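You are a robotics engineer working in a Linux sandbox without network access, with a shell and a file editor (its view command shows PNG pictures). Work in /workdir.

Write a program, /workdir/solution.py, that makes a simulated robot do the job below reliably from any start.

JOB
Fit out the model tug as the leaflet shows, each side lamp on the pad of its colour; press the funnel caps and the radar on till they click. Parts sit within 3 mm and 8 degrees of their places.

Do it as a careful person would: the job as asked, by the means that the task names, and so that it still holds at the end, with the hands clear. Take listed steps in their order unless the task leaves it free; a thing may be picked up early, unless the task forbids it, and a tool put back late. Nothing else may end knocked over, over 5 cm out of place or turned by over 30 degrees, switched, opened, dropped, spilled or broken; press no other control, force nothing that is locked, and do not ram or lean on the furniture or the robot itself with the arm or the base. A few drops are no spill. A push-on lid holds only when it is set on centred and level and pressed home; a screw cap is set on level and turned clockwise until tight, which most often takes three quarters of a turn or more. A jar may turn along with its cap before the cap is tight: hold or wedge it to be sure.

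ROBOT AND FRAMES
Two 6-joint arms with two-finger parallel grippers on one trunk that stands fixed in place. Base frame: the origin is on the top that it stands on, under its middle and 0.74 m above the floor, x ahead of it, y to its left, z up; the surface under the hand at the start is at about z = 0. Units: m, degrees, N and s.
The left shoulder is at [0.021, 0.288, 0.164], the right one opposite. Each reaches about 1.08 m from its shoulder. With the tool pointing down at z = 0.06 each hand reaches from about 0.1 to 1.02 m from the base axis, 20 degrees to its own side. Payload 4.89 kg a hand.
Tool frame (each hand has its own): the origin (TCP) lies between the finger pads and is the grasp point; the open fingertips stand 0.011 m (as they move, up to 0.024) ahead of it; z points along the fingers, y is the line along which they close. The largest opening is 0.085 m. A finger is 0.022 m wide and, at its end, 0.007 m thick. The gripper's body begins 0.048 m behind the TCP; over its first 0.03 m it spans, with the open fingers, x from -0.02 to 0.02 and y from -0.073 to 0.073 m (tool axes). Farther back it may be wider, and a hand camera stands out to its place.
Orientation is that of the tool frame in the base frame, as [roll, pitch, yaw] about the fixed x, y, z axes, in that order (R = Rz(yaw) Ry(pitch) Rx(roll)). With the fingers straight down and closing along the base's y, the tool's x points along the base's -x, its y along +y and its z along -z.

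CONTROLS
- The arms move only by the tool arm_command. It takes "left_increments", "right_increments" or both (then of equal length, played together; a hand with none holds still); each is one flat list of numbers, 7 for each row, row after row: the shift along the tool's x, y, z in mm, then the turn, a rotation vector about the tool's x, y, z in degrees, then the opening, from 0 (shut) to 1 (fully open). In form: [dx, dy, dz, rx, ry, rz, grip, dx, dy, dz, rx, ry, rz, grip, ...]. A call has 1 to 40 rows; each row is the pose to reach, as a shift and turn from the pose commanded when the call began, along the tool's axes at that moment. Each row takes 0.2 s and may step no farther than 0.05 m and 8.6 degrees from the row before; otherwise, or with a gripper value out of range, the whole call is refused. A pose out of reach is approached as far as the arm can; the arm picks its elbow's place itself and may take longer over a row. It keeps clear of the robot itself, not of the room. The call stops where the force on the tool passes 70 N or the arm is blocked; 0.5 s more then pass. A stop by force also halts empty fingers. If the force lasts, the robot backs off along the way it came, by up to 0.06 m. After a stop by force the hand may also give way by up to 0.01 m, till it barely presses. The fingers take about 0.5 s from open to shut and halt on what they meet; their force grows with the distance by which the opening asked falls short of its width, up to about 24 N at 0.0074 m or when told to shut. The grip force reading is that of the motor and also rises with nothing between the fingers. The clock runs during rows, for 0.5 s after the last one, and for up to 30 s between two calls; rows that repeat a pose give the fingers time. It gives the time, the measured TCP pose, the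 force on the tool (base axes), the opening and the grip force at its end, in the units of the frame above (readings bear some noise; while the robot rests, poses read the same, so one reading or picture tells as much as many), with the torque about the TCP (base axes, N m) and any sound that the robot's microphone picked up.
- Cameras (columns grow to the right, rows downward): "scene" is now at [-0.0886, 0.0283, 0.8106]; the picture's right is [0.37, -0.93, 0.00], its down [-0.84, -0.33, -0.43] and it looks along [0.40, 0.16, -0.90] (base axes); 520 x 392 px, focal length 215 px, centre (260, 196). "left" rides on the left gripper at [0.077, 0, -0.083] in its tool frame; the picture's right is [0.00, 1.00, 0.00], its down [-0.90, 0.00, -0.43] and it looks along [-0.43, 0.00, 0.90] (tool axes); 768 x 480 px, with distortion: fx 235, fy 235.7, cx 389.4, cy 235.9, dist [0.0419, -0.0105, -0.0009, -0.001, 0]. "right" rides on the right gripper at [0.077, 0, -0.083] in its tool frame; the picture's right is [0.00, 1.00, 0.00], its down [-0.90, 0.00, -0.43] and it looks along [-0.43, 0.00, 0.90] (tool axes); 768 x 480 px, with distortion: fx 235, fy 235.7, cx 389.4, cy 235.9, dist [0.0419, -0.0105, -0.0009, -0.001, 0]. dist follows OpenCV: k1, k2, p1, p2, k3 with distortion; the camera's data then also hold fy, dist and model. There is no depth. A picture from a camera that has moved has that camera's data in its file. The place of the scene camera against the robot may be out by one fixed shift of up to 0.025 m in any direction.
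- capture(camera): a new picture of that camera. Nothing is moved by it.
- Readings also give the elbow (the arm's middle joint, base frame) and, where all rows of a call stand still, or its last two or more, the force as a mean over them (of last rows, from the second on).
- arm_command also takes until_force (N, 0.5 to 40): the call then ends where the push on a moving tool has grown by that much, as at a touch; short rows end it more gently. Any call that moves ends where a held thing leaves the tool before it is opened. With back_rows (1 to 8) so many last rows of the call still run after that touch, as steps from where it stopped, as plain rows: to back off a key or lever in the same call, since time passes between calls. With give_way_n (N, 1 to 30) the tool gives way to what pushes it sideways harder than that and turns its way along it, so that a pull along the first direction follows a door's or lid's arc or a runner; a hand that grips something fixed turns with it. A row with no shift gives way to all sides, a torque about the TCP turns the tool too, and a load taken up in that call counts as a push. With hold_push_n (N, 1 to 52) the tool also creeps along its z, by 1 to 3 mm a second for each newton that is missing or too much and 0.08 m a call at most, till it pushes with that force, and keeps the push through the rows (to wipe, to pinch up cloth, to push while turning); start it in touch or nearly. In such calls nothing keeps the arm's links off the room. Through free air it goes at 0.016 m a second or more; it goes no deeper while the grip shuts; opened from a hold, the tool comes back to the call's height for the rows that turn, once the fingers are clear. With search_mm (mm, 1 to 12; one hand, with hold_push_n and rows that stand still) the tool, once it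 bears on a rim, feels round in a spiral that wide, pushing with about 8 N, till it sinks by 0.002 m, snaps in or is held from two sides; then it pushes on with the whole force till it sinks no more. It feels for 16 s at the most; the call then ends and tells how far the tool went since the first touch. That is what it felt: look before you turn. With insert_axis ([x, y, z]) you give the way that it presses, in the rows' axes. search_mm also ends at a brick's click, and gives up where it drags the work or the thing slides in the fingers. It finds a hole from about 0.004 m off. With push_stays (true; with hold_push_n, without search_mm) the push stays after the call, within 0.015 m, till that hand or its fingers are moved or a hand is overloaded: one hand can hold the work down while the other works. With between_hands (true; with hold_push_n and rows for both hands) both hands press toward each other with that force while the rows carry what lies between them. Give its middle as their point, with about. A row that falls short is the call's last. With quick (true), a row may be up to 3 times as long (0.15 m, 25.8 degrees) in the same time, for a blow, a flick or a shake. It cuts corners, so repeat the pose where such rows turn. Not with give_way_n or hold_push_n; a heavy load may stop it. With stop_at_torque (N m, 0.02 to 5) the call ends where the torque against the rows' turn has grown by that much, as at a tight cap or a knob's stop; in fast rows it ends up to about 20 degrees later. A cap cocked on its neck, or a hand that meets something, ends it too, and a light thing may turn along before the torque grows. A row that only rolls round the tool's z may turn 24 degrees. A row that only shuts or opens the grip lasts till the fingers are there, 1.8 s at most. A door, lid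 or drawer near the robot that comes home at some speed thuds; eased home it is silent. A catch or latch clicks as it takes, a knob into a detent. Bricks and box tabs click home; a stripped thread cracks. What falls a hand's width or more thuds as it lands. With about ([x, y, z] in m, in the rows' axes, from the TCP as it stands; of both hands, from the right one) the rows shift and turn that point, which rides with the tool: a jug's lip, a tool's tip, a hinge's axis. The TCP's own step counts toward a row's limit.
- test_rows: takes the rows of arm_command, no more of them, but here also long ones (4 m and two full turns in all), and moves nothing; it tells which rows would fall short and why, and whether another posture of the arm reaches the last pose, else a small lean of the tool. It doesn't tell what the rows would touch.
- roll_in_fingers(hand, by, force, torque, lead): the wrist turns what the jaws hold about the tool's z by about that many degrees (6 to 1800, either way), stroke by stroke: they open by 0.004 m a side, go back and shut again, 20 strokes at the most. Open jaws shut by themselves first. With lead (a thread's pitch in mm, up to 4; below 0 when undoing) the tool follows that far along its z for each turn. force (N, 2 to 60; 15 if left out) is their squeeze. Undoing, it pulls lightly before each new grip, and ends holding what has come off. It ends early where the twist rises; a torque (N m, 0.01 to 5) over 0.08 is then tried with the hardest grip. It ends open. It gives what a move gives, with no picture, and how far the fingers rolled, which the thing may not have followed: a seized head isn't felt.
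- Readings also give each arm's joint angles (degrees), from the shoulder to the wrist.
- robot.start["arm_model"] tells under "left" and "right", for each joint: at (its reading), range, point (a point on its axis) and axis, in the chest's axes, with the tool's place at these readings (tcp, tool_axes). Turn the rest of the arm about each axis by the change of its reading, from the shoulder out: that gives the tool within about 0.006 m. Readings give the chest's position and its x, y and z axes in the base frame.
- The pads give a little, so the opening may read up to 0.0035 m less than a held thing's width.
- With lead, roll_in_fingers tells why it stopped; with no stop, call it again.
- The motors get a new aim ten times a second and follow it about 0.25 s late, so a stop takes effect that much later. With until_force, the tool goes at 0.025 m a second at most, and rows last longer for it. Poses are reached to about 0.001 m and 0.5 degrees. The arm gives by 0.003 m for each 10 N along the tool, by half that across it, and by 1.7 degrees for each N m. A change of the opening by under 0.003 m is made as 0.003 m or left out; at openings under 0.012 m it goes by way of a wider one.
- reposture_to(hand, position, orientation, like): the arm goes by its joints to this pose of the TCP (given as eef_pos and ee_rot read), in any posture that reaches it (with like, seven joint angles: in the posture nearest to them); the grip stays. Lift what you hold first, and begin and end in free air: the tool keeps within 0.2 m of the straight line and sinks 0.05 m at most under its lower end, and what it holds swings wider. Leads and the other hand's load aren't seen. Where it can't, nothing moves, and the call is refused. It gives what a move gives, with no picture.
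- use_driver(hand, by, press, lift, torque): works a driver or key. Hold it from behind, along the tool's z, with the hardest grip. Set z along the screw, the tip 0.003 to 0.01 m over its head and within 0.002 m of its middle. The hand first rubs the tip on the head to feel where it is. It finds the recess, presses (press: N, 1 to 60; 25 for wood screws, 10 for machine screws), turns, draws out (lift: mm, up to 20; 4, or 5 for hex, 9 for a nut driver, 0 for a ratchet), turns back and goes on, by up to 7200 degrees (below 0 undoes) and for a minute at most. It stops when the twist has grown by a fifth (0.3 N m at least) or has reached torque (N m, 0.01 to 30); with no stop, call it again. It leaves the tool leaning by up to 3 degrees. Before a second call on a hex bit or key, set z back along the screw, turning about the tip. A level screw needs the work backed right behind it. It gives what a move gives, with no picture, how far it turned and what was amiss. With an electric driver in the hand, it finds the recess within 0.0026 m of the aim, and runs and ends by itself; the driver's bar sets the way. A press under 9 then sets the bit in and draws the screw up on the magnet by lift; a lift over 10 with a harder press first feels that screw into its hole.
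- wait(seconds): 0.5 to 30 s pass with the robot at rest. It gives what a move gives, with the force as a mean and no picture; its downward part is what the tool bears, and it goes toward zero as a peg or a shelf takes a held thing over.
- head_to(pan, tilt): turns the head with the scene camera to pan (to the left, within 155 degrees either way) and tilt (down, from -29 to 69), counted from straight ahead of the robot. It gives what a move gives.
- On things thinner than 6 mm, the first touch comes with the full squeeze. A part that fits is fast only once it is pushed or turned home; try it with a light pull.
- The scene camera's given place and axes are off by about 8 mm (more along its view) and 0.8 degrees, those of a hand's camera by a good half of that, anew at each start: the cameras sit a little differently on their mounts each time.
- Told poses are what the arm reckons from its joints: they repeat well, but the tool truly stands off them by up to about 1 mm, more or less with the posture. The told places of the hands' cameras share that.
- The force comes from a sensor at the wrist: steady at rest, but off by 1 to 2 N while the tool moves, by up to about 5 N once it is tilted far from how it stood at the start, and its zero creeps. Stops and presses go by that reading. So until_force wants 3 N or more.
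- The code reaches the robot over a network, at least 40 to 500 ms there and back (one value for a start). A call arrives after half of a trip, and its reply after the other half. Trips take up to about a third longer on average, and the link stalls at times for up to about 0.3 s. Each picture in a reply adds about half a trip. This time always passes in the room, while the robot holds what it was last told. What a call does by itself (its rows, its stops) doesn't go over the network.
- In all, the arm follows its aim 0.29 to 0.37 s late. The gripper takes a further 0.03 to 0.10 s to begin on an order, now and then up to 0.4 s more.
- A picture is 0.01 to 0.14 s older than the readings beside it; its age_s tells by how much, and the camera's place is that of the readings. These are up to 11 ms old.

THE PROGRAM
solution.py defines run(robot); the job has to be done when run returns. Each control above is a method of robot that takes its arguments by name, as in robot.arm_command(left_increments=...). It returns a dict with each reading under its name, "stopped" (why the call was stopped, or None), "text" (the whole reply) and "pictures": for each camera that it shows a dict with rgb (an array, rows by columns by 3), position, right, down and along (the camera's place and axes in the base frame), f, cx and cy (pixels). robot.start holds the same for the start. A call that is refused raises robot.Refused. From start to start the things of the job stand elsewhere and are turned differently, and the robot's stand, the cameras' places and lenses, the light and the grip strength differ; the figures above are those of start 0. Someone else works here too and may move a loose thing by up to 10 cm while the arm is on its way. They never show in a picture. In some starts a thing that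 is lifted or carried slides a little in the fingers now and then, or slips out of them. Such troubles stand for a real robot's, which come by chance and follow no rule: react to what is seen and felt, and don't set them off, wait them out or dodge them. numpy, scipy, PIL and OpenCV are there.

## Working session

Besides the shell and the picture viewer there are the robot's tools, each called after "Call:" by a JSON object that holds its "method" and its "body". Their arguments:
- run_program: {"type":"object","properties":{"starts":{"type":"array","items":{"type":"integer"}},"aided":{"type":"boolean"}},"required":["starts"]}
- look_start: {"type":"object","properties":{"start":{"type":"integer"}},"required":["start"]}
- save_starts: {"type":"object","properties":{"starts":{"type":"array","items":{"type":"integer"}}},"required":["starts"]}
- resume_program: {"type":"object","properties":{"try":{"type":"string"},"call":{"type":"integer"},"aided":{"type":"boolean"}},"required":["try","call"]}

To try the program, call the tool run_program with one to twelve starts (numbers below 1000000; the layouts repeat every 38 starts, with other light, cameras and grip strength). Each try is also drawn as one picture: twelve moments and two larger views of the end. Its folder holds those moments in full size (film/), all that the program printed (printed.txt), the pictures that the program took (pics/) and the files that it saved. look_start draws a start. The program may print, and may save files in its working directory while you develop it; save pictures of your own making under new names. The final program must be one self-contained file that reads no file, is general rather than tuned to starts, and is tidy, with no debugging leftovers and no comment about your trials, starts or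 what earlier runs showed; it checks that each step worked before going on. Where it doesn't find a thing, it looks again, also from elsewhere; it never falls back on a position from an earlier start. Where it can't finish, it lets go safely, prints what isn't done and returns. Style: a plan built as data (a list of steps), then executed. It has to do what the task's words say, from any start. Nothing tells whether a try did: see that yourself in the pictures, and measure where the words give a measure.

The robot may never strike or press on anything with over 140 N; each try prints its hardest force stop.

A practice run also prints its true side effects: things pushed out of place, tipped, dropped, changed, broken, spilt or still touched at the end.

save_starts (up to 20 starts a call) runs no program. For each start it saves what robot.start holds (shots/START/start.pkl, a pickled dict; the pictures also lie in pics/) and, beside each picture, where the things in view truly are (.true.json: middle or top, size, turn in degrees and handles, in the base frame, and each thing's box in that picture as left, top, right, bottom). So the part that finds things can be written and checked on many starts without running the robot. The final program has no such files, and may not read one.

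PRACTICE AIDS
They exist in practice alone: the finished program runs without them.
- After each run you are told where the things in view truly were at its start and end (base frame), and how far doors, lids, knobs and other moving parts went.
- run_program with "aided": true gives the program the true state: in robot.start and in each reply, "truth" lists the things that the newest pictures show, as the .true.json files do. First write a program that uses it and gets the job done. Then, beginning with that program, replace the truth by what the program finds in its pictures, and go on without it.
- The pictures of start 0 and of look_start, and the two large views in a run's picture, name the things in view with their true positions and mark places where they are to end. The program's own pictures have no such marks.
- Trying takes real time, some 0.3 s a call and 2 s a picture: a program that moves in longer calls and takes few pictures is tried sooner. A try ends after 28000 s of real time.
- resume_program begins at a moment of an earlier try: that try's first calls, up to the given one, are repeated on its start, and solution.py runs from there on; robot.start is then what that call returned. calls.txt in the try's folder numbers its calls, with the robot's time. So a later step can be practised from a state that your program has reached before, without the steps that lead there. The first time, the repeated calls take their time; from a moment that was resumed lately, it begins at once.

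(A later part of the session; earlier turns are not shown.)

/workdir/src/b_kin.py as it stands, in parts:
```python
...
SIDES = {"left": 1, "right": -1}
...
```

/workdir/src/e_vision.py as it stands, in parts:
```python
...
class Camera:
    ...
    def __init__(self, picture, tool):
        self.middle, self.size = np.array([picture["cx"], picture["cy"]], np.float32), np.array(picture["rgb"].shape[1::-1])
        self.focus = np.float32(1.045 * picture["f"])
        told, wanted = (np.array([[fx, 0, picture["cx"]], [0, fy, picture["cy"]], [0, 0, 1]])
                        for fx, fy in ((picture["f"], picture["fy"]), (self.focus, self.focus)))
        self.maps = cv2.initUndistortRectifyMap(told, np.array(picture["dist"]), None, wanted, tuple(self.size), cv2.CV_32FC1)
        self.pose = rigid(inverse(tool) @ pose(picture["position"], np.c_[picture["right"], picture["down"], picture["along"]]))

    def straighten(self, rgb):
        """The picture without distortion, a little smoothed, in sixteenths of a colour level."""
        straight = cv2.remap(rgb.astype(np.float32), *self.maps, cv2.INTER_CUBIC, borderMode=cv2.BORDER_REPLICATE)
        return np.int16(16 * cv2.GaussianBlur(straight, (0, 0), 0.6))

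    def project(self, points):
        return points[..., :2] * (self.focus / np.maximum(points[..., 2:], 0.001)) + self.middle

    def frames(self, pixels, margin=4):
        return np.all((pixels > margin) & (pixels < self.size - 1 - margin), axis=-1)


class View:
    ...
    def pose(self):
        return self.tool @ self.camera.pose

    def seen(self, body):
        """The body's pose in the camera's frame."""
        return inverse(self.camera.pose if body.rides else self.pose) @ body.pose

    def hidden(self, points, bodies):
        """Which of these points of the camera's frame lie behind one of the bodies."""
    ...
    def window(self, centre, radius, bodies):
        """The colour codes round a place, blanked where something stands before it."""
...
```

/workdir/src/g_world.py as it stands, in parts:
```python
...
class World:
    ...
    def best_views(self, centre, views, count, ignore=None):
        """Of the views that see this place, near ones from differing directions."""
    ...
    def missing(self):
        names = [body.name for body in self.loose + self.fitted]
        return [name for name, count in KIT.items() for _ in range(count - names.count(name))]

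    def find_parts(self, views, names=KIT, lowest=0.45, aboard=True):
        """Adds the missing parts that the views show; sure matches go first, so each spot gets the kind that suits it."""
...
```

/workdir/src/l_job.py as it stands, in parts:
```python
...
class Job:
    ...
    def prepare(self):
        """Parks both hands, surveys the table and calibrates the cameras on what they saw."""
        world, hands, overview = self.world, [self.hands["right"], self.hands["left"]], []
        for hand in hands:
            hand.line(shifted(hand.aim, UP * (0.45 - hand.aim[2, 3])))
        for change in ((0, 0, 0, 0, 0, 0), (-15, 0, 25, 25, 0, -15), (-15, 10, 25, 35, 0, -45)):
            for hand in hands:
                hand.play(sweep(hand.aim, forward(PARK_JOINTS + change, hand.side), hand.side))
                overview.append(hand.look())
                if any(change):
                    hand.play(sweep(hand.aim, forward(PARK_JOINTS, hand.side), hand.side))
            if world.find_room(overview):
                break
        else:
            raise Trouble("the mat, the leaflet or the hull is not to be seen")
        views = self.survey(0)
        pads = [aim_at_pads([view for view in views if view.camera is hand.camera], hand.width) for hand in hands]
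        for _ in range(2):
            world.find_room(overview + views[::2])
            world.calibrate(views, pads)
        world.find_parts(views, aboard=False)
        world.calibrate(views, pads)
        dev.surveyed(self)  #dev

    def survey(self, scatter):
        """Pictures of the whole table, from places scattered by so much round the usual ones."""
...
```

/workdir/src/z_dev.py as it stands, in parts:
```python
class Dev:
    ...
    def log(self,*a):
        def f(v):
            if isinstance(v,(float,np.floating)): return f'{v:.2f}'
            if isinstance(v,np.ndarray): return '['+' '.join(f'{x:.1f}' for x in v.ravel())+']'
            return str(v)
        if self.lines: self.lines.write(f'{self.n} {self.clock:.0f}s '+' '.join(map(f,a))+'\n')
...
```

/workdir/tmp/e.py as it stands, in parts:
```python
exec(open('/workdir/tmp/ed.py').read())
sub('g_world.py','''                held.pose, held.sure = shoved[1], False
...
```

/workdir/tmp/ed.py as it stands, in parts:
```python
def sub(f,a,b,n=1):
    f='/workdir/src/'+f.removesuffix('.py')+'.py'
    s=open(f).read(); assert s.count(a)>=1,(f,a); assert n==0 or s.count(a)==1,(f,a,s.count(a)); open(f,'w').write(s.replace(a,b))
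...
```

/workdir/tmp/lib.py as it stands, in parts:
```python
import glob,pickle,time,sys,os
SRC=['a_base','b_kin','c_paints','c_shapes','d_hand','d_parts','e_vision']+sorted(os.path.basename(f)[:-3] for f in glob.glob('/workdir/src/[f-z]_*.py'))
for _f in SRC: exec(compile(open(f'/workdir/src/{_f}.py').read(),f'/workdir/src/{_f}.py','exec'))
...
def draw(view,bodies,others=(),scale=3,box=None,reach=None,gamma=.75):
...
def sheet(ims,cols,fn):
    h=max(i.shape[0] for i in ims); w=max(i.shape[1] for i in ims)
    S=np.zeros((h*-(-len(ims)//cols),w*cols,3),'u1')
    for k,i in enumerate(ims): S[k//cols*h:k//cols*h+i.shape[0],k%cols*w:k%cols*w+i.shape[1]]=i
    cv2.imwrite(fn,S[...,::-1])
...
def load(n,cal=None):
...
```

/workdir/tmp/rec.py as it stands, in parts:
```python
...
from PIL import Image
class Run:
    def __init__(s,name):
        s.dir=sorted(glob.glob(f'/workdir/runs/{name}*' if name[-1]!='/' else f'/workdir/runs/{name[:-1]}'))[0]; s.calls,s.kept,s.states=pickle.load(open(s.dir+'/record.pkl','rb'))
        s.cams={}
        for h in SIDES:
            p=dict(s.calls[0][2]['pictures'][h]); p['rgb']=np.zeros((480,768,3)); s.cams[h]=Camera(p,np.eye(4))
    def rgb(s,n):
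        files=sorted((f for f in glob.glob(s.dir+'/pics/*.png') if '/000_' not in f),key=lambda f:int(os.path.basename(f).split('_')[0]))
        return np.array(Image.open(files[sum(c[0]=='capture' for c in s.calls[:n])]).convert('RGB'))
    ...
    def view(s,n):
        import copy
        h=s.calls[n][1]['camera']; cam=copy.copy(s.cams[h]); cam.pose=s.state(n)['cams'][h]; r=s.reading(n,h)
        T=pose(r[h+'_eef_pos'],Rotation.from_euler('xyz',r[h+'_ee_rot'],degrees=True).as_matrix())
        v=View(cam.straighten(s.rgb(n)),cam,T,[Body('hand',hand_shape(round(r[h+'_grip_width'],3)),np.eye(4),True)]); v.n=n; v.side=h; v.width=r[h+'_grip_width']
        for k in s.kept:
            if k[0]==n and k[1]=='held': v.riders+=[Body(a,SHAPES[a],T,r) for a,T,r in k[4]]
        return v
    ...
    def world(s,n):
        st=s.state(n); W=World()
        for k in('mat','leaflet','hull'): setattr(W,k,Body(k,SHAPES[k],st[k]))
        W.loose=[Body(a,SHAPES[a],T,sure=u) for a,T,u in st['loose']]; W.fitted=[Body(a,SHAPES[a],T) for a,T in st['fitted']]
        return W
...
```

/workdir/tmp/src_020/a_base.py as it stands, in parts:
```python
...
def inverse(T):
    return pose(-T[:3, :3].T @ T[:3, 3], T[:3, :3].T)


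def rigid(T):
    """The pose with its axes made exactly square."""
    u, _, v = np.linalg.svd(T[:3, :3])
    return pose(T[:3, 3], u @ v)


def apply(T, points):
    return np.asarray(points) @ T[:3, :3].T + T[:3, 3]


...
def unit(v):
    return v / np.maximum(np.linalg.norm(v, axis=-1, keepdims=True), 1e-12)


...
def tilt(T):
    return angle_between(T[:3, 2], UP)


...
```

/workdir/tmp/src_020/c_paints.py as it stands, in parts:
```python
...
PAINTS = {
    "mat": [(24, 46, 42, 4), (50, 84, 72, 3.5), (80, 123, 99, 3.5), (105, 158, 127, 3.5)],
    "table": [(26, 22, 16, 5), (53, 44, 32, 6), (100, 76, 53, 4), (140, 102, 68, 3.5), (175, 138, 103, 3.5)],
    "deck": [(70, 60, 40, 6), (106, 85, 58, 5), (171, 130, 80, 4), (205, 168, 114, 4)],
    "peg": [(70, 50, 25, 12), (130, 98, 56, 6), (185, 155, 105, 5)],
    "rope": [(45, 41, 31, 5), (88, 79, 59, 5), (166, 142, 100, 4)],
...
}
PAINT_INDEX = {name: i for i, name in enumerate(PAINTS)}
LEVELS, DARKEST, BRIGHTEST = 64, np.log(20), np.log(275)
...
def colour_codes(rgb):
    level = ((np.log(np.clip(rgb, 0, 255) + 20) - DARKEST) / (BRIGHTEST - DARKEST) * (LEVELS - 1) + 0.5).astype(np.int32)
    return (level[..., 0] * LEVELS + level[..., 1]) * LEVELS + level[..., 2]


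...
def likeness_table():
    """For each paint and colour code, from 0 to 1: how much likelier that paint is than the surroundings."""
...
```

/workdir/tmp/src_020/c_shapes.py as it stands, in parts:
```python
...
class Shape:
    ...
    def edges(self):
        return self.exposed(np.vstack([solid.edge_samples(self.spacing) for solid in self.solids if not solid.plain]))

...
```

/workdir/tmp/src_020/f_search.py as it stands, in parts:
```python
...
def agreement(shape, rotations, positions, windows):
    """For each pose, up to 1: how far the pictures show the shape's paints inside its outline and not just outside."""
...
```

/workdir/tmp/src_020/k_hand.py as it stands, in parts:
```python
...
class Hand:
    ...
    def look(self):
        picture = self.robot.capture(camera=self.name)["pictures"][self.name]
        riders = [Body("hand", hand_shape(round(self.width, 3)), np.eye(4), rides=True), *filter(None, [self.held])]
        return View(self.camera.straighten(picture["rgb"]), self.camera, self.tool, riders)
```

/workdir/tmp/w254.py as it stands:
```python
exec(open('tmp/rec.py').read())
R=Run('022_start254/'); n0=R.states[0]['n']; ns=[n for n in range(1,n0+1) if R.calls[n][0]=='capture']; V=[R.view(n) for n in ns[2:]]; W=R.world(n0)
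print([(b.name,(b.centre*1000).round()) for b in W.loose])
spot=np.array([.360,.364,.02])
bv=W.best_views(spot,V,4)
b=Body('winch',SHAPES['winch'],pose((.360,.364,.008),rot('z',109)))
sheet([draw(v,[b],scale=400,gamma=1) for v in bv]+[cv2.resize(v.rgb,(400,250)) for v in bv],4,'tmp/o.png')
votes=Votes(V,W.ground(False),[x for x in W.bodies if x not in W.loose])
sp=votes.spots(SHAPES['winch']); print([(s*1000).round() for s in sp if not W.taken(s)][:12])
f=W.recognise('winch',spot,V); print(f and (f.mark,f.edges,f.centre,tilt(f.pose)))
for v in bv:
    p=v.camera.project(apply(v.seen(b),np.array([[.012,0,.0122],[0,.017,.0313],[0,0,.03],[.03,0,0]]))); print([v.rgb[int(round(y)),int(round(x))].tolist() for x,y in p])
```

```bash
cd /workdir && cat src/c_shapes.py src/a_base.py src/z_dev.py; ls runs | wc -l; du -sh runs; df -h /workdir | tail -1; ls runs | cut -c1-3 | uniq -c
```

```text
# ---------------------------------------------------------------- shapes, made of convex pieces (given in mm)

class Solid:
    """A convex piece of one paint. A plain piece hides and hinders, but its edges are not looked for."""

    def __init__(self, paint, corners, plain=False):
        self.paint, self.corners, self.plain = PAINT_INDEX[paint], np.array(corners, float) * MM, plain
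        self.hull = ConvexHull(self.corners)
        self.planes = np.unique(self.hull.equations.round(7), axis=0)
        self.centre = (self.corners.min(0) + self.corners.max(0)) / 2
        self.radius = np.linalg.norm(self.corners - self.centre, axis=1).max()

    def depth(self, points):
        """How far the points lie inside."""
        return -(points @ self.planes[:, :3].T + self.planes[:, 3]).max(axis=1)

    def hides(self, points, eye):
        """Whether the sight lines from the points to the eye pass through this piece."""
        start = points @ self.planes[:, :3].T + self.planes[:, 3] + 0.05 * MM
        change = self.planes[:, :3] @ eye + self.planes[:, 3] - start
        crossing = -start / np.where(change == 0, 1e-12, change)
        return np.where(change < 0, crossing, 0).max(axis=1, initial=0) < np.where(change >= 0, crossing, 1).min(axis=1, initial=1)

    def edge_samples(self, spacing):
        """Rows of point, direction, the normals of the two faces, length and paint."""
        rows = []
        for i, (face, neighbours) in enumerate(zip(self.hull.simplices, self.hull.neighbors)):
            for k, j in enumerate(neighbours):
                a, b = self.hull.equations[[i, j], :3]
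                if j > i and a @ b < 0.9999:
                    p, q = self.corners[np.delete(face, k)]
                    length = np.linalg.norm(q - p)
                    n = max(1, round(length / spacing))
                    rows += [[*p + (q - p) * (s + 0.5) / n, *(q - p) / length, *a, *b, length / n, self.paint] for s in range(n)]
        return np.array(rows)

    def skin_samples(self, spacing):
        """Rows of point, normal and paint, spread evenly over the surface."""
        a, b, c = self.corners[self.hull.simplices].transpose(1, 0, 2)
        areas = np.cumsum(np.linalg.norm(np.cross(b - a, c - a), axis=1) / 2)
        k = np.arange(max(1, round(areas[-1] / spacing ** 2))) + 0.5
        face = np.searchsorted(areas, k * areas[-1] / len(k))
        r, s = np.sqrt(k * 0.7548777 % 1)[:, None], (k * 0.5698403 % 1)[:, None]
        points = (1 - r) * a[face] + r * ((1 - s) * b[face] + s * c[face])
        return np.c_[points, self.hull.equations[face, :3], np.full(len(k), self.paint)]


class Shape:
    def __init__(self, solids, spacing=1.5):
        self.solids, self.spacing = solids, spacing * MM
        self.corners = np.vstack([solid.corners for solid in solids])
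        self.centre = (self.corners.min(0) + self.corners.max(0)) / 2
        self.radius = np.linalg.norm(self.corners - self.centre, axis=1).max()

    def exposed(self, rows, lift=0):
        return rows[np.max([solid.depth(rows[:, :3] + lift) for solid in self.solids], axis=0) < 0.02 * MM]

    @cached_property
    def edges(self):
        return self.exposed(np.vstack([solid.edge_samples(self.spacing) for solid in self.solids if not solid.plain]))

    @cached_property
    def skin(self):
        rows = np.vstack([solid.skin_samples(self.spacing) for solid in self.solids])
        return self.exposed(rows, 0.1 * MM * rows[:, 3:6])

    @cached_property
    def pegs(self):
        """The same shape with only its pegs' edges."""
        shape = Shape(self.solids)
        shape.edges = self.edges[self.edges[:, 13] == PAINT_INDEX["peg"]]
        return shape

    @cached_property
    def cloud(self):
        """Points all over the surface, some millimetres apart."""
        points = np.r_[self.edges[:, :3], self.skin[:, :3]]
        return np.float32(points[np.unique(points // (2.2 * self.spacing), axis=0, return_index=True)[1]])

    @cached_property
    def rests(self):
        """The directions that point up in the poses in which the shape can lie, upright first."""
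        hull, middle = ConvexHull(self.corners), self.skin[:, :3].mean(axis=0)
        normals, heights = hull.equations[:, :3], -hull.equations[:, :3] @ middle - hull.equations[:, 3]
        stable = [n for n, h in zip(normals, heights)
                  if all(np.all(normals @ (h * n + 1.2 * MM * side) <= heights + 1e-6) for side in unit(np.cross(n, np.r_[np.eye(3), -np.eye(3)])))
                  or abs(n[2]) < 0.3 and np.all(normals @ (h * n) <= heights + 1e-6)]
        return np.vstack([UP, np.unique(-np.array(stable).round(3), axis=0)])

    @cached_property
    def probes(self):
        """Some points of the skin, edge samples of a shell just outside it, and the paints that set it off from wood."""
        drawn = [solid for solid in self.solids if not solid.plain]
        main = [solid for solid in drawn if solid.paint != PAINT_INDEX["peg"]]
        skin = self.skin[np.max([solid.depth(self.skin[:, :3]) for solid in drawn], axis=0) > -0.01 * MM]
        shell = Solid("mat", np.vstack([solid.corners for solid in main]) / MM).edge_samples(self.radius / 4)
        shell[:, :3] += unit(shell[:, 6:9] + shell[:, 9:12]) * (1.5 * MM + 0.03 * self.radius)
        order = np.random.default_rng(0).permutation
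        shares = np.bincount(skin[:, 6].astype(int), skin[:, 6] != PAINT_INDEX["rope"]) / len(skin)
        return np.float32(order(skin)[:240]), np.float32(order(shell)[:240]), sorted({s.paint for s in main if shares[s.paint] > 0.1})

    def hides(self, points, eye):
        hidden, sight = np.zeros(len(points), bool), unit(eye - points)
        for solid in self.solids:
            offset = solid.centre - points
            ahead = np.maximum(np.einsum("ij,ij->i", offset, sight), 0)
            near = np.flatnonzero(~hidden & (np.einsum("ij,ij->i", offset, offset) - ahead ** 2 < solid.radius ** 2))
            if len(near):
                hidden[near] = solid.hides(points[near], eye)
        return hidden


def prism(outline, low, high):
    return [(x, y, z) for x, y in outline for z in (low, high)]


def box(xs, ys, zs):
    return list(itertools.product(xs, ys, zs))


def both_sides(half):
    return half + [(x, -y) for x, y in half]


def lathe(profile, at=(0, 0, 0), axis="z", facets=24):
    """A round piece from its (radius, height) pairs."""
    angles = np.arange(facets) * 2 * np.pi / facets
    points = np.array([(r * np.cos(a), r * np.sin(a), h) for r, h in profile for a in angles])
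    return np.roll(points, "zxy".index(axis), axis=1) + at


def cylinder(diameter, low, high, **where):
    return lathe([(diameter / 2, low), (diameter / 2, high)], **where)
import copy
import heapq
import itertools
from dataclasses import dataclass, field, replace
from functools import cached_property, lru_cache

import cv2
import numpy as np
from scipy import ndimage
from scipy.spatial import ConvexHull, cKDTree
from scipy.spatial.transform import Rotation

MM = 0.001
UP = np.array([0.0, 0.0, 1.0])


# ---------------------------------------------------------------- poses (4 x 4 matrices)

def pose(position=(0, 0, 0), rotation=np.eye(3)):
    T = np.eye(4)
    T[:3, :3], T[:3, 3] = rotation, position
    return T


def rot(axis, degrees):
    """The turn about the x, y or z axis."""
    c, s = np.cos(np.radians(degrees)), np.sin(np.radians(degrees))
    return np.array({"x": [[1, 0, 0], [0, c, -s], [0, s, c]],
                     "y": [[c, 0, s], [0, 1, 0], [-s, 0, c]],
                     "z": [[c, -s, 0], [s, c, 0], [0, 0, 1]]}[axis], float)


def turn(axis, degrees):
    return pose(rotation=rot(axis, degrees))


def inverse(T):
    return pose(-T[:3, :3].T @ T[:3, 3], T[:3, :3].T)


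def rigid(T):
    """The pose with its axes made exactly square."""
    u, _, v = np.linalg.svd(T[:3, :3])
    return pose(T[:3, 3], u @ v)


def apply(T, points):
    return np.asarray(points) @ T[:3, :3].T + T[:3, 3]


def shifted(T, shift):
    return pose(T[:3, 3] + shift, T[:3, :3])


def rotvec(R):
    return Rotation.from_matrix(R).as_rotvec()


def from_rotvec(v):
    return cv2.Rodrigues(np.asarray(v, float))[0]


def unit(v):
    return v / np.maximum(np.linalg.norm(v, axis=-1, keepdims=True), 1e-12)


def angle_between(a, b):
    return np.degrees(np.arccos(np.clip(unit(a) @ unit(b), -1, 1)))


def distance(A, B):
    return np.linalg.norm(A[:3, 3] - B[:3, 3])


def twist(A, B):
    """The angle between two poses."""
    return np.degrees(np.arccos(np.clip((np.sum(A[:3, :3] * B[:3, :3]) - 1) / 2, -1, 1)))


def tilt(T):
    return angle_between(T[:3, 2], UP)


def heading(v):
    return np.degrees(np.arctan2(v[1], v[0]))


def wrap(degrees):
    return (degrees + 180) % 360 - 180


def between(A, B, t):
    """The pose at the fraction t of the straight way from A to B."""
    return pose((1 - t) * A[:3, 3] + t * B[:3, 3], A[:3, :3] @ from_rotvec(t * rotvec(A[:3, :3].T @ B[:3, :3])))


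def turn_onto(a, b):
    """The smallest turn that brings the direction a to b."""
    return from_rotvec(unit(np.cross(a, b) + 1e-12) * np.radians(angle_between(a, b)))


def tool_down(position, yaw=0.0, lean=0.0, roll=0.0):
    """A tool pose with the fingers down and the camera behind them, seen along yaw; lean swings them to the camera's side."""
    return pose(position, rot("z", yaw) @ rot("y", lean) @ rot("x", roll) @ np.diag([-1.0, 1.0, -1.0]))


class Dev:
    """Recorder for practice runs."""
    def __init__(self): self.calls=[]; self.kept=[]; self.quiet=False; self.clock=0; self.truth=None; self.lines=None; self.states={}; self.replay=None; self.n=0
    def wrap(self, robot):
        import time
        dev=self; self.lines=open('log.txt' if not self.replay else '/workdir/tmp/replay.txt','w',buffering=1); self.time=time
        class R:
            start=robot.start; Refused=robot.Refused
            def __getattr__(s,name):
                def call(**kw):
                    dev.n+=1
                    try: r=getattr(robot,name)(**kw)
                    except robot.Refused as e:
                        dev.calls.append((name,kw,str(e))); raise
                    dev.clock=r.get('clock',dev.clock); dev.truth=r.get('truth') or dev.truth
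                    dev.calls.append((name,kw,dev.light(r)))
                    if r.get('stopped') and 'asked' not in r['stopped'] or 'heard' in r['text'] or 'out of reach' in r['text'] or 'leant' in r['text']: dev.log('REPLY',r['stopped'],[l for l in r['text'].split('\n') if not l.startswith(('left_','right_','chest','head ','clock','left joints','right joints'))])
                    return r
                return call
        self.truth=robot.start.get('truth'); self.calls.append(('start',{},self.light(robot.start)))
        return R()
    def light(self,r):
        r=dict(r)
        if r.get('pictures'): r['pictures']={k:{a:b for a,b in p.items() if a!='rgb'} for k,p in r['pictures'].items()}
        return r
    def log(self,*a):
        def f(v):
            if isinstance(v,(float,np.floating)): return f'{v:.2f}'
            if isinstance(v,np.ndarray): return '['+' '.join(f'{x:.1f}' for x in v.ravel())+']'
            return str(v)
        if self.lines: self.lines.write(f'{self.n} {self.clock:.0f}s '+' '.join(map(f,a))+'\n')
    def change(self,A,B):
        D=inverse(A)@B; return np.r_[D[:3,3]*1000,np.degrees(rotvec(D[:3,:3]))]
    def describe(self,m):
        T=m.part.pose@m.tool; G=m.goal@m.tool
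        return f"{'final' if m.final else 'aside'} {m.hand} at {(m.part.centre*1000).round()} w{m.width*1000:.0f} tilt{tilt(m.part.pose):.0f} lean{180-tilt(T):.0f}>{180-tilt(G):.0f} sure={m.part.sure} cost{m.cost:.1f}"
    def keep(self,tag,view,bodies,before=None):
        self.kept.append((self.n,tag,view.tool,view.camera.pose,[(b.name,b.pose,b.rides) for b in bodies],before))
    def surveyed(self,job):
        w=job.world; self.log('survey',self.time.process_time(),'missing',w.missing(),'hull',w.hull.centre*1000,heading(w.hull.pose[:3,0]),tilt(w.hull.pose),' '.join(f'{b.name}:{b.mark:.2f}' for b in w.loose if b.mark<.8))
    def text(self): return [l for l in self.calls[-1][2]['text'].split('\n') if not l.startswith(('left_','right_','chest','head ','clock','left joints','right joints'))]
    def seated(self,job,place,offset): pass
    def checkpoint(self,job,number):
        import pickle,resource
        w=job.world
        if not w.hull: return
        self.log('STEP',number,PLAN[number].part if number<len(PLAN) else '','cpu',self.time.process_time(),'MB',resource.getrusage(0).ru_maxrss//1024)
        self.states[number]=dict(n=self.n,mat=w.mat.pose,leaflet=w.leaflet.pose,hull=w.hull.pose,marks=[b.mark for b in w.loose],loose=[(b.name,b.pose,b.sure) for b in w.loose],fitted=[(b.name,b.pose) for b in w.fitted],
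            cams={n:h.camera.pose for n,h in job.hands.items()},hand=job.hand and job.hand.name,opening={n:h.opening for n,h in job.hands.items()})
        pickle.dump((self.calls,self.kept,self.states),open('record.pkl','wb'))
    def finish(self,job): self.checkpoint(job,99)


dev=Dev()
84
6.0G	runs
/dev/vda        252G  8.1G   74G  10% /
      1 002
      1 004
      1 005
      1 006
      1 007
      4 008
     12 009
      1 010
      2 011
      1 012
      4 013
      1 014
      1 015
      1 016
      3 017
     12 018
      1 019
     12 020
     12 021
     12 022
```

```bash
cd /workdir && export OMP_NUM_THREADS=1 && cat > tmp/cast.py <<'E'
exec(open('tmp/rec.py').read())
out={}
for d in sorted(glob.glob('runs/01[8]_*')+glob.glob('runs/02*')):
    R=Run(d[5:]+'/')
    if 0 not in R.states: continue
    n0=R.states[0]['n']; ns=[n for n in range(1,n0+1) if R.calls[n][0]=='capture']; V=[R.view(n) for n in ns]; W=R.world(n0)
    for h in SIDES:
        S={}
        for v in V:
            if v.side!=h: continue
            for key,b,sel in (('mat',W.mat,lambda s:s[:,5]>.9),('deck',W.hull,lambda s:(s[:,5]>.9)&(s[:,6]==PAINT_INDEX['deck'])),('leaf',W.leaflet,lambda s:(s[:,3]<-.5)&(s[:,6]==PAINT_INDEX['white']))):
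                s=b.shape.skin; s=s[sel(s)][::3]; P=apply(v.seen(b),s[:,:3]); P=P[v.camera.frames(v.camera.project(P))&(P[:,2]>.05)]
                P=P[~v.hidden(P,[o for o in W.bodies if o is not b])]; u,w=np.rint(v.camera.project(P)).astype(int).T
                S.setdefault(key,[]).append(v.image[w,u]/16)
        res={}
        for k,c in S.items():
            c=np.vstack(c); L=c.sum(1); lo,hi=np.percentile(L,[55,90]); a,b=np.percentile(L,[3,12])
            res[k]=np.median(c[(L>lo)&(L<hi)],axis=0); res[k+'_dark']=np.median(c[(L>a)&(L<b)],axis=0)
        out[d[-3:],h]=res
        f=lambda c:f'{c[1]:4.0f} {100*np.log(c[0]/c[1]):4.0f} {100*np.log(c[2]/c[1]):4.0f}'
        print(d[-3:],h[0],' | '.join(f(res[k]) for k in ('mat','mat_dark','deck','leaf')),flush=True) if h=='left' or 1 else 0
pickle.dump(out,open('tmp/cast.pkl','wb'))
E
python3 tmp/cast.py | paste - - 
```

```text
rt0 l  141  -46  -17 |   61  -56  -10 |  178   16  -32 |  209    1   -2	rt0 r  125  -43  -21 |   67  -51  -15 |  146   23  -43 |  194    4   -6
t11 l  150  -41  -22 |   62  -56  -16 |  179   19  -38 |  225    4   -6	t11 r  109  -40  -25 |   59  -51  -20 |  126   27  -46 |  172    6   -9
t12 l  119  -42  -22 |   49  -57  -14 |  144   21  -40 |  177    3   -6	t12 r  116  -37  -25 |   57  -48  -18 |  138   28  -46 |  182    9  -10
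t13 l  154  -42  -22 |   73  -51  -15 |  194   17  -36 |  227    3   -5	t13 r  117  -45  -22 |   74  -51  -17 |  143   24  -46 |  189    3   -6
rt2 l  133  -39  -24 |   54  -53  -15 |  178   22  -41 |  213    5   -7	rt2 r  118  -40  -27 |   57  -50  -19 |  143   26  -50 |  185    6  -11
t20 l  145  -39  -25 |   66  -51  -18 |  179   23  -40 |  222    7   -9	t20 r  119  -45  -24 |   68  -53  -19 |  140   23  -46 |  182    3   -8
t25 l  126  -49  -21 |   54  -66  -12 |  166   14  -37 |  200   -3   -4	t25 r  117  -37  -24 |   57  -48  -18 |  141   29  -48 |  186   10   -9
rt3 l  140  -41  -23 |   61  -55  -13 |  179   20  -39 |  215    4   -6	rt3 r  134  -40  -24 |   66  -51  -17 |  153   23  -44 |  203    4   -8
t33 l  104  -39  -26 |   43  -54  -20 |  140   24  -43 |  169    7  -10	t33 r  115  -40  -24 |   61  -51  -17 |  146   26  -47 |  189    5   -7
rt5 l  120  -50  -15 |   49  -64   -6 |  160   15  -32 |  196   -2   -0	rt5 r  109  -45  -20 |   57  -53  -16 |  131   23  -42 |  168    3   -5
rt8 l  129  -44  -24 |   58  -57  -16 |  173   19  -41 |  207    1   -7	rt8 r  116  -43  -23 |   63  -53  -18 |  139   23  -46 |  168    4   -7
rt9 l  139  -39  -25 |   54  -52  -15 |  168   21  -41 |  209    5   -7	rt9 r  132  -40  -26 |   61  -51  -19 |  146   24  -47 |  203    5   -8
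125 l  134  -42  -22 |   58  -57  -14 |  164   21  -39 |  209    4   -6	125 r  124  -33  -26 |   63  -41  -21 |  142   32  -48 |  193   12  -11
128 l  122  -39  -24 |   52  -54  -16 |  158   23  -42 |  197    5   -7	128 r  125  -41  -25 |   66  -50  -18 |  157   25  -47 |  197    5   -9
130 l  119  -36  -27 |   50  -50  -18 |  163   25  -44 |  186    9  -10	130 r  112  -38  -26 |   60  -48  -19 |  137   29  -49 |  189    7   -9
132 l  117  -41  -21 |   50  -58  -12 |  158   23  -40 |  194    5   -6	132 r  109  -41  -23 |   54  -52  -16 |  133   26  -47 |  169    6   -8
133 l  127  -42  -22 |   58  -55  -16 |  165   20  -40 |  197    4   -6	133 r  117  -44  -25 |   60  -52  -19 |  149   23  -45 |  189    4  -10
135 l  132  -43  -21 |   60  -55  -14 |  166   19  -37 |  197    3   -5	135 r  124  -40  -23 |   75  -45  -21 |  142   27  -46 |  199    6   -8
138 l  132  -44  -20 |   60  -59  -12 |  164   18  -36 |  202    2   -4	138 r  127  -45  -22 |   72  -54  -17 |  158   21  -43 |  199    2   -7
141 l  126  -43  -21 |   59  -57  -13 |  165   20  -38 |  205    3   -5	141 r   95  -36  -27 |   51  -46  -23 |  118   31  -51 |  158   11  -11
143 l  137  -44  -22 |   58  -61  -13 |  175   16  -37 |  212    2   -5	143 r  120  -41  -24 |   64  -50  -17 |  146   25  -46 |  184    5   -8
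148 l  140  -34  -29 |   57  -46  -20 |  181   25  -45 |  222    9  -12	148 r  140  -38  -27 |   65  -48  -20 |  161   26  -50 |  226    6  -11
149 l  122  -43  -22 |   53  -58  -14 |  159   20  -40 |  202    3   -6	149 r  115  -37  -26 |   55  -45  -20 |  128   30  -49 |  177   10  -10
150 l  124  -44  -23 |   49  -61  -13 |  161   18  -39 |  199    2   -6	150 r  114  -41  -24 |   60  -49  -18 |  142   26  -47 |  182    6   -9
191 l  136  -42  -24 |   54  -53  -16 |  167   20  -42 |  210    3   -7	191 r  112  -40  -27 |   53  -51  -20 |  136   26  -47 |  175    6  -10
200 l  135  -38  -25 |   63  -48  -18 |  174   23  -41 |  212    7   -9	200 r  117  -41  -22 |   63  -52  -16 |  151   24  -41 |  181    6   -6
205 l  136  -44  -21 |   60  -55  -17 |  177   18  -36 |  210    3   -6	205 r  125  -47  -20 |   67  -55  -15 |  152   20  -38 |  194    1   -4Traceback (most recent call last):
  File "/workdir/tmp/cast.py", line 4, in <module>
    R=Run(d[5:]+'/')
  File "<string>", line 5, in __init__
FileNotFoundError: [Errno 2] No such file or directory: '/workdir/runs/021_start207/record.pkl'
```

```bash
cd /workdir && export OMP_NUM_THREADS=1 && sed -i "s|for d in sorted(glob.glob('runs/01\[8\]_\*')+glob.glob('runs/02\*')):|for d in [x for x in sorted(glob.glob('runs/02[12]*'))[4:] if os.path.exists(x+'/record.pkl')]:|" tmp/cast.py && python3 tmp/cast.py | paste - - 
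```

```text
212 l  125  -43  -19 |   55  -55  -12 |  154   20  -37 |  190    3   -4	212 r  118  -44  -19 |   60  -56  -12 |  149   21  -39 |  184    2   -5
213 l  145  -41  -24 |   70  -51  -19 |  176   22  -40 |  220    5   -8	213 r  118  -50  -20 |   65  -59  -16 |  137   18  -42 |  190   -1   -6
216 l  117  -41  -25 |   52  -53  -17 |  157   23  -42 |  190    6   -9	216 r  102  -44  -24 |   54  -52  -19 |  130   25  -48 |  167    4   -8
218 l  138  -40  -23 |   60  -52  -15 |  171   21  -39 |  210    5   -6	218 r  115  -44  -24 |   58  -55  -18 |  155   21  -42 |  186    4   -8
220 l  121  -38  -26 |   50  -51  -18 |  154   23  -43 |  186    7   -8	220 r  107  -44  -26 |   54  -55  -19 |  121   24  -51 |  169    2  -10
221 l  120  -45  -21 |   55  -60  -14 |  152   19  -39 |  185    2   -6	221 r  139  -41  -20 |   74  -47  -16 |  161   25  -42 |  216    6   -6
222 l  129  -47  -18 |   60  -59  -11 |  166   17  -34 |  211    0   -2	222 r  117  -45  -22 |   68  -53  -17 |  142   24  -44 |  192    3   -7
229 l  135  -43  -23 |   58  -57  -16 |  166   19  -41 |  196    2   -6	229 r  120  -43  -23 |   63  -53  -17 |  137   24  -44 |  182    4   -7
232 l  118  -40  -24 |   54  -54  -15 |  160   23  -42 |  186    5   -8	232 r  114  -35  -29 |   62  -42  -24 |  138   31  -53 |  169   11  -14
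234 l  141  -39  -22 |   64  -53  -13 |  177   23  -40 |  214    6   -6	234 r  117  -41  -21 |   62  -51  -15 |  136   25  -42 |  185    5   -6
235 l  113  -42  -23 |   51  -54  -15 |  155   21  -40 |  176    3   -6	235 r  110  -48  -20 |   57  -58  -13 |  137   19  -43 |  176   -1   -5
240 l  143  -39  -26 |   59  -52  -18 |  176   22  -42 |  217    6   -9	240 r  122  -42  -22 |   56  -55  -14 |  150   23  -41 |  185    4   -6
242 l  122  -43  -19 |   53  -58  -11 |  158   20  -35 |  190    3   -4	242 r  126  -45  -19 |   66  -54  -14 |  163   22  -40 |  198    3   -5
245 l  129  -37  -25 |   59  -49  -17 |  173   25  -42 |  213    8   -9	245 r  112  -44  -21 |   57  -55  -15 |  146   22  -42 |  176    4   -6
247 l  138  -38  -23 |   59  -50  -15 |  174   23  -41 |  206    6   -7	247 r  143  -39  -25 |   70  -47  -19 |  181   23  -44 |  223    6  -10
249 l  118  -41  -23 |   48  -57  -15 |  148   22  -40 |  182    5   -6	249 r  118  -43  -24 |   62  -51  -18 |  135   23  -47 |  180    3   -8
251 l  129  -42  -24 |   60  -53  -18 |  157   20  -41 |  195    3   -7	251 r  109  -39  -27 |   61  -46  -21 |  127   28  -49 |  171    8  -11
254 l  132  -27  -30 |   50  -38  -21 |  170   32  -46 |  207   16  -13	254 r  130  -36  -27 |   61  -47  -20 |  161   27  -48 |  205    8  -11
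265 l  120  -41  -26 |   53  -55  -18 |  158   21  -44 |  191    4   -9	265 r  118  -43  -24 |   65  -53  -18 |  151   23  -47 |  182    4   -8
```

```bash
cd /workdir && export OMP_NUM_THREADS=1 && rm -rf tmp/src_022 && cp -r src tmp/src_022 && cat tmp/ed.py && cat > tmp/e1.py <<'E'
exec(open('tmp/ed.py').read())
sub('e_vision','''        self.pose = rigid(inverse(tool) @ pose(picture["position"], np.c_[picture["right"], picture["down"], picture["along"]]))
''','''        self.pose = rigid(inverse(tool) @ pose(picture["position"], np.c_[picture["right"], picture["down"], picture["along"]]))
        self.gain = np.ones(3, np.float32)
''')
sub('e_vision','''        return np.int16(16 * cv2.GaussianBlur(straight, (0, 0), 0.6))
''','''        return np.int16(16 * self.gain * cv2.GaussianBlur(straight, (0, 0), 0.6))

    def balance(self, views):
        """Evens out brightness and colour cast in this camera's views, and in later ones, going by the lit part of the green mat."""
        views = [view for view in views if view.camera is self]
        pixels = np.vstack([view.image[::5, ::5].reshape(-1, 3) for view in views]) / 16
        red, green, blue = pixels.T
        mat = pixels[(red < 0.88 * green) & (blue < 0.96 * green) & (green > 30)]
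        if len(mat) > 300:
            gain = np.float32(LIT_MAT / np.median(mat[mat[:, 1] >= np.median(mat[:, 1])], axis=0))
            self.gain *= gain
            for view in views:
                view.image = np.int16(view.image * gain)
''')
sub('c_paints','''PAINT_INDEX = {''','''LIT_MAT = (82, 124, 98)
PAINT_INDEX = {''')
sub('l_job','''                overview.append(hand.look())
''','''                overview.append(hand.look())
                hand.camera.balance(overview)
''')
sub('l_job','''        views = self.survey(0)
''','''        views = self.survey(0)
        for hand in hands:
            hand.camera.balance(overview + views)
''')
E
python3 tmp/e1.py && cat > tmp/e2.py <<'E'
exec(open('tmp/ed.py').read())
s=open('tmp/rec.py').read()
s=s.replace("""    def rgb(s,n):""","""        n0=s.states[0]['n'] if 0 in s.states else 0; s.gains={}
        if BALANCE and n0:
            for h in SIDES:
                V=[s.view(n) for n in range(1,n0+1) if s.calls[n][0]=='capture' and s.calls[n][1]['camera']==h]
                for v in V: v.camera=s.cams[h]
                s.cams[h].balance(V[:1]); s.gains[h]=s.cams[h].gain.copy()
                for v in V[1:]: v.image=np.int16(v.image*s.cams[h].gain)
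                s.cams[h].balance(V)
    def rgb(s,n):""",1).replace("class Run:","BALANCE=int(os.environ.get('BAL',1))\nclass Run:")
open('tmp/rec.py','w').write(s)
E
python3 tmp/e2.py; cat > tmp/g.py <<'E'
exec(open('tmp/rec.py').read())
for d in sorted(glob.glob('runs/022*')):
    R=Run(d[5:]+'/'); print(d[-3:],[(R.gains[h],R.cams[h].gain) for h in SIDES].__repr__().replace('array','').replace(', dtype=float32',''))
E
python3 tmp/g.py; python3 tmp/w254.py
```

```text
def sub(f,a,b,n=1):
    f='/workdir/src/'+f.removesuffix('.py')+'.py'
    s=open(f).read(); assert s.count(a)>=1,(f,a); assert n==0 or s.count(a)==1,(f,a,s.count(a)); open(f,'w').write(s.replace(a,b))
def cut(f,a,b,new):
    f='/workdir/src/'+f.removesuffix('.py')+'.py'
    s=open(f).read(); i=s.index(a); j=s.index(b,i+1) if b else len(s); open(f,'w').write(s[:i]+new+s[j:])
229 [(([1.06, 1.02, 1.02]), ([0.91, 0.89, 0.88])), (([1.12, 1.09, 1.08]), ([1.01, 1.  , 0.99]))]
232 [(([1.1 , 1.12, 1.12]), ([1.02, 1.03, 1.03])), (([1.02, 1.07, 1.14]), ([0.99, 1.06, 1.11]))]
234 [(([0.91, 0.94, 0.93]), ([0.82, 0.85, 0.83])), (([1.08, 1.07, 1.05]), ([1.03, 1.04, 1.01]))]
235 [(([1.14, 1.13, 1.12]), ([1.07, 1.06, 1.05])), (([1.22, 1.15, 1.11]), ([1.19, 1.1 , 1.07]))]
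240 [(([0.83, 0.85, 0.86]), ([0.83, 0.86, 0.88])), (([1.08, 1.08, 1.07]), ([1.  , 1.  , 0.98]))]
242 [(([1.07, 1.05, 1.  ]), ([1.  , 0.98, 0.93])), (([1.01, 0.98, 0.93]), ([1.  , 0.97, 0.92]))]
245 [(([0.89, 0.92, 0.93]), ([0.9 , 0.94, 0.96])), (([1.15, 1.12, 1.09]), ([1.12, 1.1 , 1.07]))]
247 [(([0.92, 0.95, 0.95]), ([0.84, 0.86, 0.86])), (([0.86, 0.87, 0.88]), ([0.82, 0.84, 0.86]))]
249 [(([1.05, 1.06, 1.05]), ([1.02, 1.03, 1.02])), (([1.15, 1.12, 1.13]), ([1.02, 1.  , 1.01]))]
251 [(([1.  , 0.98, 0.99]), ([0.94, 0.94, 0.94])), (([1.08, 1.1 , 1.14]), ([1.08, 1.11, 1.15]))]
254 [(([0.79, 0.89, 0.95]), ([0.81, 0.93, 1.  ])), (([0.9 , 0.93, 0.96]), ([0.89, 0.94, 0.97]))]
265 [(([1.05, 1.03, 1.06]), ([0.99, 1.  , 1.02])), (([1.03, 1.02, 1.02]), ([1.05, 1.03, 1.04]))]
[('capstan', array([ 388., -340.,   20.])), ('bollard', array([ 386., -246.,   18.])), ('bollard', array([ 350., -131.,   18.])), ('green lamp', array([ 423., -220.,   18.])), ('searchlight', array([ 334., -330.,   21.])), ('funnel cap', array([ 281., -254.,   16.])), ('red lamp', array([ 468., -198.,   18.])), ('funnel', array([ 256., -147.,   32.])), ('bollard', array([414., -50.,  18.])), ('deckhouse', array([198., 381.,  25.])), ('funnel', array([156., -53.,  24.])), ('mast', array([ 513., -239.,    9.])), ('bollard', array([473., -97.,  18.])), ('funnel cap', array([ 483., -338.,   13.])), ('roof', array([439., 344.,  18.])), ('radar', array([372.,  72.,  16.])), ('work boat', array([403., 255.,  17.]))]
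[array([264., 203.,  19.]), array([297., 194.,  19.]), array([351., 353.,  19.]), array([ 495., -556.,   11.]), array([ 570., -544.,   11.]), array([ 588., -580.,   11.]), array([618., 257.,  11.]), array([327.,  11.,  19.]), array([276., -97.,  19.]), array([324., -16.,  19.]), array([327.,  62.,  19.]), array([ 354., -556.,   11.])]
(np.float64(0.744065717974765), np.float64(0.23415871075735767), array([0.36, 0.36, 0.02]), np.float64(0.12130774100981666))
[[90, 93, 89], [134, 138, 133], [189, 171, 125], [70, 107, 85]]
[[99, 102, 96], [126, 135, 133], [169, 148, 104], [65, 98, 76]]
[[65, 60, 48], [42, 48, 49], [95, 84, 58], [36, 55, 45]]
[[107, 97, 73], [102, 108, 108], [168, 148, 106], [45, 74, 59]]
```

```bash
cd /workdir && export OMP_NUM_THREADS=1 && cat > tmp/surv.py <<'E'
exec(open('tmp/rec.py').read())
for d in sys.argv[1:]:
    R=Run(d+'/'); n0=R.states[0]['n']; ns=[n for n in range(1,n0+1) if R.calls[n][0]=='capture']; V=[R.view(n) for n in ns[2:]]; W=R.world(n0); old=W.loose; om=R.states[0]['marks']; W.loose=[]
    t=time.time(); W.find_parts(V,aboard=False)
    w=[b for b in W.loose if b.name=='winch']
    print(d[-3:],round(time.time()-t),'missing',W.missing(),'mean %.2f (was %.2f)'%(np.mean([b.mark for b in W.loose]),np.mean(om)),'winch',[(round(float(b.mark),2),round(float(b.edges),2)) for b in w],[round(float(m),2) for o,m in zip(old,om) if o.name=='winch'],[f'{b.name} {b.mark:.2f} {b.edges:.2f} t{tilt(b.pose):.0f} {(b.centre*1000).round()}' for b in W.loose if b.mark<.7 or b.edges<.15 or min([np.linalg.norm(o.centre-b.centre) for o in old if o.name==b.name]+[1])>.003],flush=True)
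E
(timeout 560 python3 tmp/surv.py 022_start254 022_start229 022_start232 022_start234 022_start235 022_start240 > tmp/s1.txt &  timeout 560 python3 tmp/surv.py 022_start242 022_start245 022_start247 022_start249 022_start251 022_start265 > tmp/s2.txt; wait); cat tmp/s1.txt tmp/s2.txt
```

```text
254 38 missing [] mean 1.09 (was 1.01) winch [(0.72, 0.23)] [] ['wheelhouse 1.03 0.36 t0 [454. 166.  26.]', 'winch 0.72 0.23 t0 [360. 364.  24.]']
229 33 missing [] mean 1.12 (was 1.13) winch [(0.79, 0.21)] [0.82] ['work boat 0.65 0.20 t1 [430. 289.  17.]']
232 58 missing [] mean 1.02 (was 0.94) winch [(0.77, 0.27)] [0.54] ['winch 0.77 0.27 t0 [221. 401.  23.]', 'work boat 0.70 0.21 t2 [354. 191.  17.]']
234 42 missing [] mean 1.08 (was 1.07) winch [(0.78, 0.23)] [0.79] ['work boat 0.54 0.20 t1 [453. 340.  17.]']
235 57 missing [] mean 1.03 (was 1.01) winch [(0.86, 0.21)] [0.87] []
240 36 missing [] mean 1.06 (was 1.06) winch [(0.8, 0.17)] [0.74] ['work boat 0.61 0.17 t1 [286. 334.  18.]']
242 39 missing [] mean 1.12 (was 1.11) winch [(0.8, 0.26)] [0.74] ['work boat 0.69 0.21 t0 [404. 105.  17.]']
245 43 missing [] mean 1.09 (was 1.06) winch [(0.8, 0.18)] [0.73] ['work boat 0.63 0.17 t4 [445.  87.  17.]']
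247 60 missing [] mean 1.07 (was 1.05) winch [(0.77, 0.17)] [0.77] ['work boat 0.61 0.17 t1 [358. 252.  17.]']
249 49 missing [] mean 1.06 (was 1.05) winch [(0.71, 0.14)] [0.77] ['winch 0.71 0.14 t32 [377. 408.  20.]']
251 47 missing [] mean 1.06 (was 1.03) winch [(0.81, 0.11)] [0.8] ['winch 0.81 0.11 t28 [361. 451.  21.]']
265 49 missing [] mean 1.04 (was 1.04) winch [(0.74, 0.21)] [0.68] ['searchlight 0.81 0.16 t106 [ 491. -412.    6.]']
```

```bash
cd /workdir && export OMP_NUM_THREADS=1 && cat > tmp/paint2.py <<'E'
exec(open('tmp/rec.py').read())
S={}
names=list(PAINTS)
for d in [x for x in sorted(glob.glob('runs/02[12]*')) if os.path.exists(x+'/record.pkl')]:
    R=Run(d[5:]+'/')
    if 0 not in R.states: continue
    n0=R.states[0]['n']; ns=[n for n in range(1,n0+1) if R.calls[n][0]=='capture']; V=[R.view(n) for n in ns[2:]]; W=R.world(n0)
    for b in W.loose:
        if tilt(b.pose)>5: continue
        sk=b.shape.skin; tree=cKDTree(b.shape.edges[np.einsum('ij,ij->i',b.shape.edges[:,6:9],b.shape.edges[:,9:12])<.8,:3]); sk=sk[tree.query(sk[:,:3])[0]>.0018]
        for v in W.best_views(b.centre,V,4,b):
            T=v.seen(b); P=apply(T,sk[:,:3]); N=sk[:,3:6]@T[:3,:3].T; ok=(-np.einsum('ij,ij->i',unit(P),N)>.4)&v.camera.frames(v.camera.project(P)); ok[ok]=~v.hidden(P[ok],W.bodies)
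            u,w=np.rint(v.camera.project(P[ok])).astype(int).T; c=v.image[w,u]/16
            for p in np.unique(sk[ok,6]).astype(int):
                m=sk[ok,6]==p; S.setdefault((names[p],b.name),[]).append(np.c_[c[m],sk[ok][m,5]][::max(1,m.sum()//40)])
S={k:np.vstack(v) for k,v in S.items()}; pickle.dump(S,open('tmp/paint2.pkl','wb'))
E
python3 tmp/paint2.py; cat > tmp/paint3.py <<'E'
exec(open('tmp/lib.py').read())
S=pickle.load(open('tmp/paint2.pkl','rb'))
for (p,n),c in sorted(S.items()):
    if len(c)<150: continue
    L=likeness_table()[PAINT_INDEX[p],colour_codes(c[:,:3])]; s=c[:,:3].sum(1); o=np.argsort(s); parts=np.array_split(o,5)
    print(f'{p:7s}{n:12s}{len(c):5d} L {L.mean():.2f} ',' '.join('(%3d %3d %3d|%.2f)'%(*np.median(c[k,:3],axis=0),L[k].mean()) for k in parts))
E
python3 tmp/paint3.py
```

```text
black  bollard     14848 L 0.91  (  7  13  10|0.83) ( 25  28  29|0.85) ( 42  42  42|0.95) ( 58  57  56|0.96) ( 89  84  81|0.95)
black  funnel cap   5222 L 0.91  (  8  15  12|0.84) ( 46  46  46|0.91) ( 72  69  67|0.96) ( 90  86  83|0.95) (122 116 110|0.87)
black  wheelhouse    918 L 0.79  (  5  11  10|0.91) (  9  18  15|0.71) ( 11  22  17|0.73) ( 16  25  20|0.87) ( 20  30  25|0.73)
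brass  green lamp   1866 L 0.92  ( 65  54  13|0.92) ( 77  63  17|0.93) ( 87  71  20|0.93) (101  79  24|0.93) (151 113  38|0.89)
brass  red lamp     1887 L 0.90  ( 69  56  14|0.92) ( 83  65  18|0.93) ( 94  73  21|0.93) (106  82  25|0.91) (144 112  43|0.82)
brass  searchlight  3502 L 0.84  ( 33  38   7|0.77) ( 59  53  14|0.90) ( 78  65  17|0.88) (102  79  23|0.88) (195 160  67|0.78)
cream  wheelhouse   2495 L 0.95  ( 86  91  75|0.89) (168 158 130|0.97) (211 200 168|0.97) (224 212 180|0.96) (236 224 194|0.94)
green  green lamp   2882 L 0.86  (  3  30  10|0.91) (  6  42  16|0.90) (  8  48  19|0.89) ( 11  54  23|0.88) ( 21  65  26|0.75)
green  roof          612 L 0.21  ( 29  59  43|0.45) ( 39  86  61|0.44) ( 54 102  72|0.13) ( 69 113  82|0.03) (105 137 106|0.00)
orange roof         3153 L 0.93  (112  47  19|0.94) (181  77  28|0.94) (206  98  40|0.94) (216 109  51|0.96) (225 132  82|0.87)
orange work boat    1883 L 0.91  ( 42  20   6|0.85) ( 58  27  10|0.89) ( 71  31  10|0.94) ( 85  36  12|0.94) (109  45  15|0.94)
peg    deckhouse    1015 L 0.53  ( 66  56  36|0.39) ( 87  70  45|0.51) (105  84  54|0.62) (121  98  64|0.60) (144 120  88|0.54)
peg    funnel       1343 L 0.56  ( 67  43   9|0.53) ( 86  55  15|0.51) ( 99  65  21|0.55) (121  85  30|0.49) (168 130  70|0.69)
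peg    mast          535 L 0.62  ( 54  46  29|0.39) ( 79  62  37|0.70) ( 96  75  45|0.67) (112  89  57|0.66) (137 111  75|0.67)
peg    roof         2692 L 0.63  ( 61  36  20|0.53) ( 86  50  27|0.56) (107  66  37|0.71) (130  86  52|0.69) (165 119  74|0.63)
peg    wheelhouse    893 L 0.75  ( 49  43  25|0.43) ( 83  64  35|0.74) (101  78  43|0.87) (123  96  58|0.88) (154 125  83|0.83)
red    capstan      2953 L 0.93  ( 35  16  11|0.84) (133  41  36|0.94) (185  57  48|0.96) (197  71  64|0.96) (209  94  86|0.94)
red    funnel       2385 L 0.86  ( 42  16   6|0.88) ( 54  18   9|0.91) ( 58  21  10|0.90) ( 64  23  10|0.87) ( 74  28  10|0.73)
red    red lamp     2865 L 0.83  ( 35   8   4|0.84) ( 45  13   7|0.86) ( 52  16   9|0.83) ( 60  19  11|0.85) ( 73  24  14|0.78)
red    roof          882 L 0.90  ( 79  23  16|0.93) (138  36  26|0.94) (156  50  38|0.94) (166  63  50|0.95) (182  90  76|0.75)
rope   winch        1817 L 0.88  ( 62  57  42|0.82) (101  88  63|0.88) (146 124  87|0.89) (169 145 101|0.92) (186 160 113|0.92)
slate  winch        1980 L 0.74  ( 17  21  21|0.83) ( 29  33  32|0.80) ( 52  54  50|0.69) ( 86  85  79|0.70) (104 103  98|0.71)
white  deckhouse    2131 L 0.96  ( 94 100  92|0.89) (195 190 178|0.97) (211 208 196|0.98) (220 216 207|0.97) (239 238 224|0.97)
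white  mast         3681 L 0.94  ( 59  66  59|0.86) ( 84  91  81|0.95) (114 117 106|0.96) (193 185 170|0.97) (223 217 205|0.98)
white  searchlight   255 L 0.96  ( 67  82  74|0.96) ( 65  87  78|0.94) ( 79  92  82|0.96) (100 105  94|0.97) (108 111 100|0.97)
white  work boat    3460 L 0.97  (116 122 114|0.97) (195 187 172|0.97) (208 203 185|0.97) (216 209 192|0.97) (228 219 200|0.97)
yellow funnel       7017 L 0.91  ( 54  42   9|0.90) ( 78  58  13|0.92) (195 150  50|0.88) (224 180  74|0.94) (243 199  96|0.89)
```

```bash
cd /workdir && export OMP_NUM_THREADS=1 && cat > tmp/b.py <<'E'
exec(open('tmp/rec.py').read())
ims=[]
for r in ('022_start234/','022_start240/'):
    R=Run(r); n0=R.states[0]['n']; ns=[n for n in range(1,n0+1) if R.calls[n][0]=='capture']; V=[R.view(n) for n in ns[2:]]; W=R.world(n0)
    b=[b for b in W.loose if b.name=='work boat'][0]; bv=W.best_views(b.centre,V,4,b); W.loose.remove(b)
    for v in bv: print(agreement(b.shape,b.pose[None,:3,:3],b.pose[None,:3,3],[(v,v.window(b.centre,.05,W.bodies))]),end=' ')
    print(b.pose[:3,3],tilt(b.pose))
    ims+=[draw(v,[b],scale=400,gamma=1) for v in bv]
sheet(ims,4,'tmp/o.png')
E
python3 tmp/b.py
```

```text
[0.25] [0.29] [0.76] [0.1] [0.45 0.34 0.01] 1.270930924946596
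[0.31] [0.47] [0.4] [0.57] [0.29 0.33 0.01] 0.00033788408910635987
```

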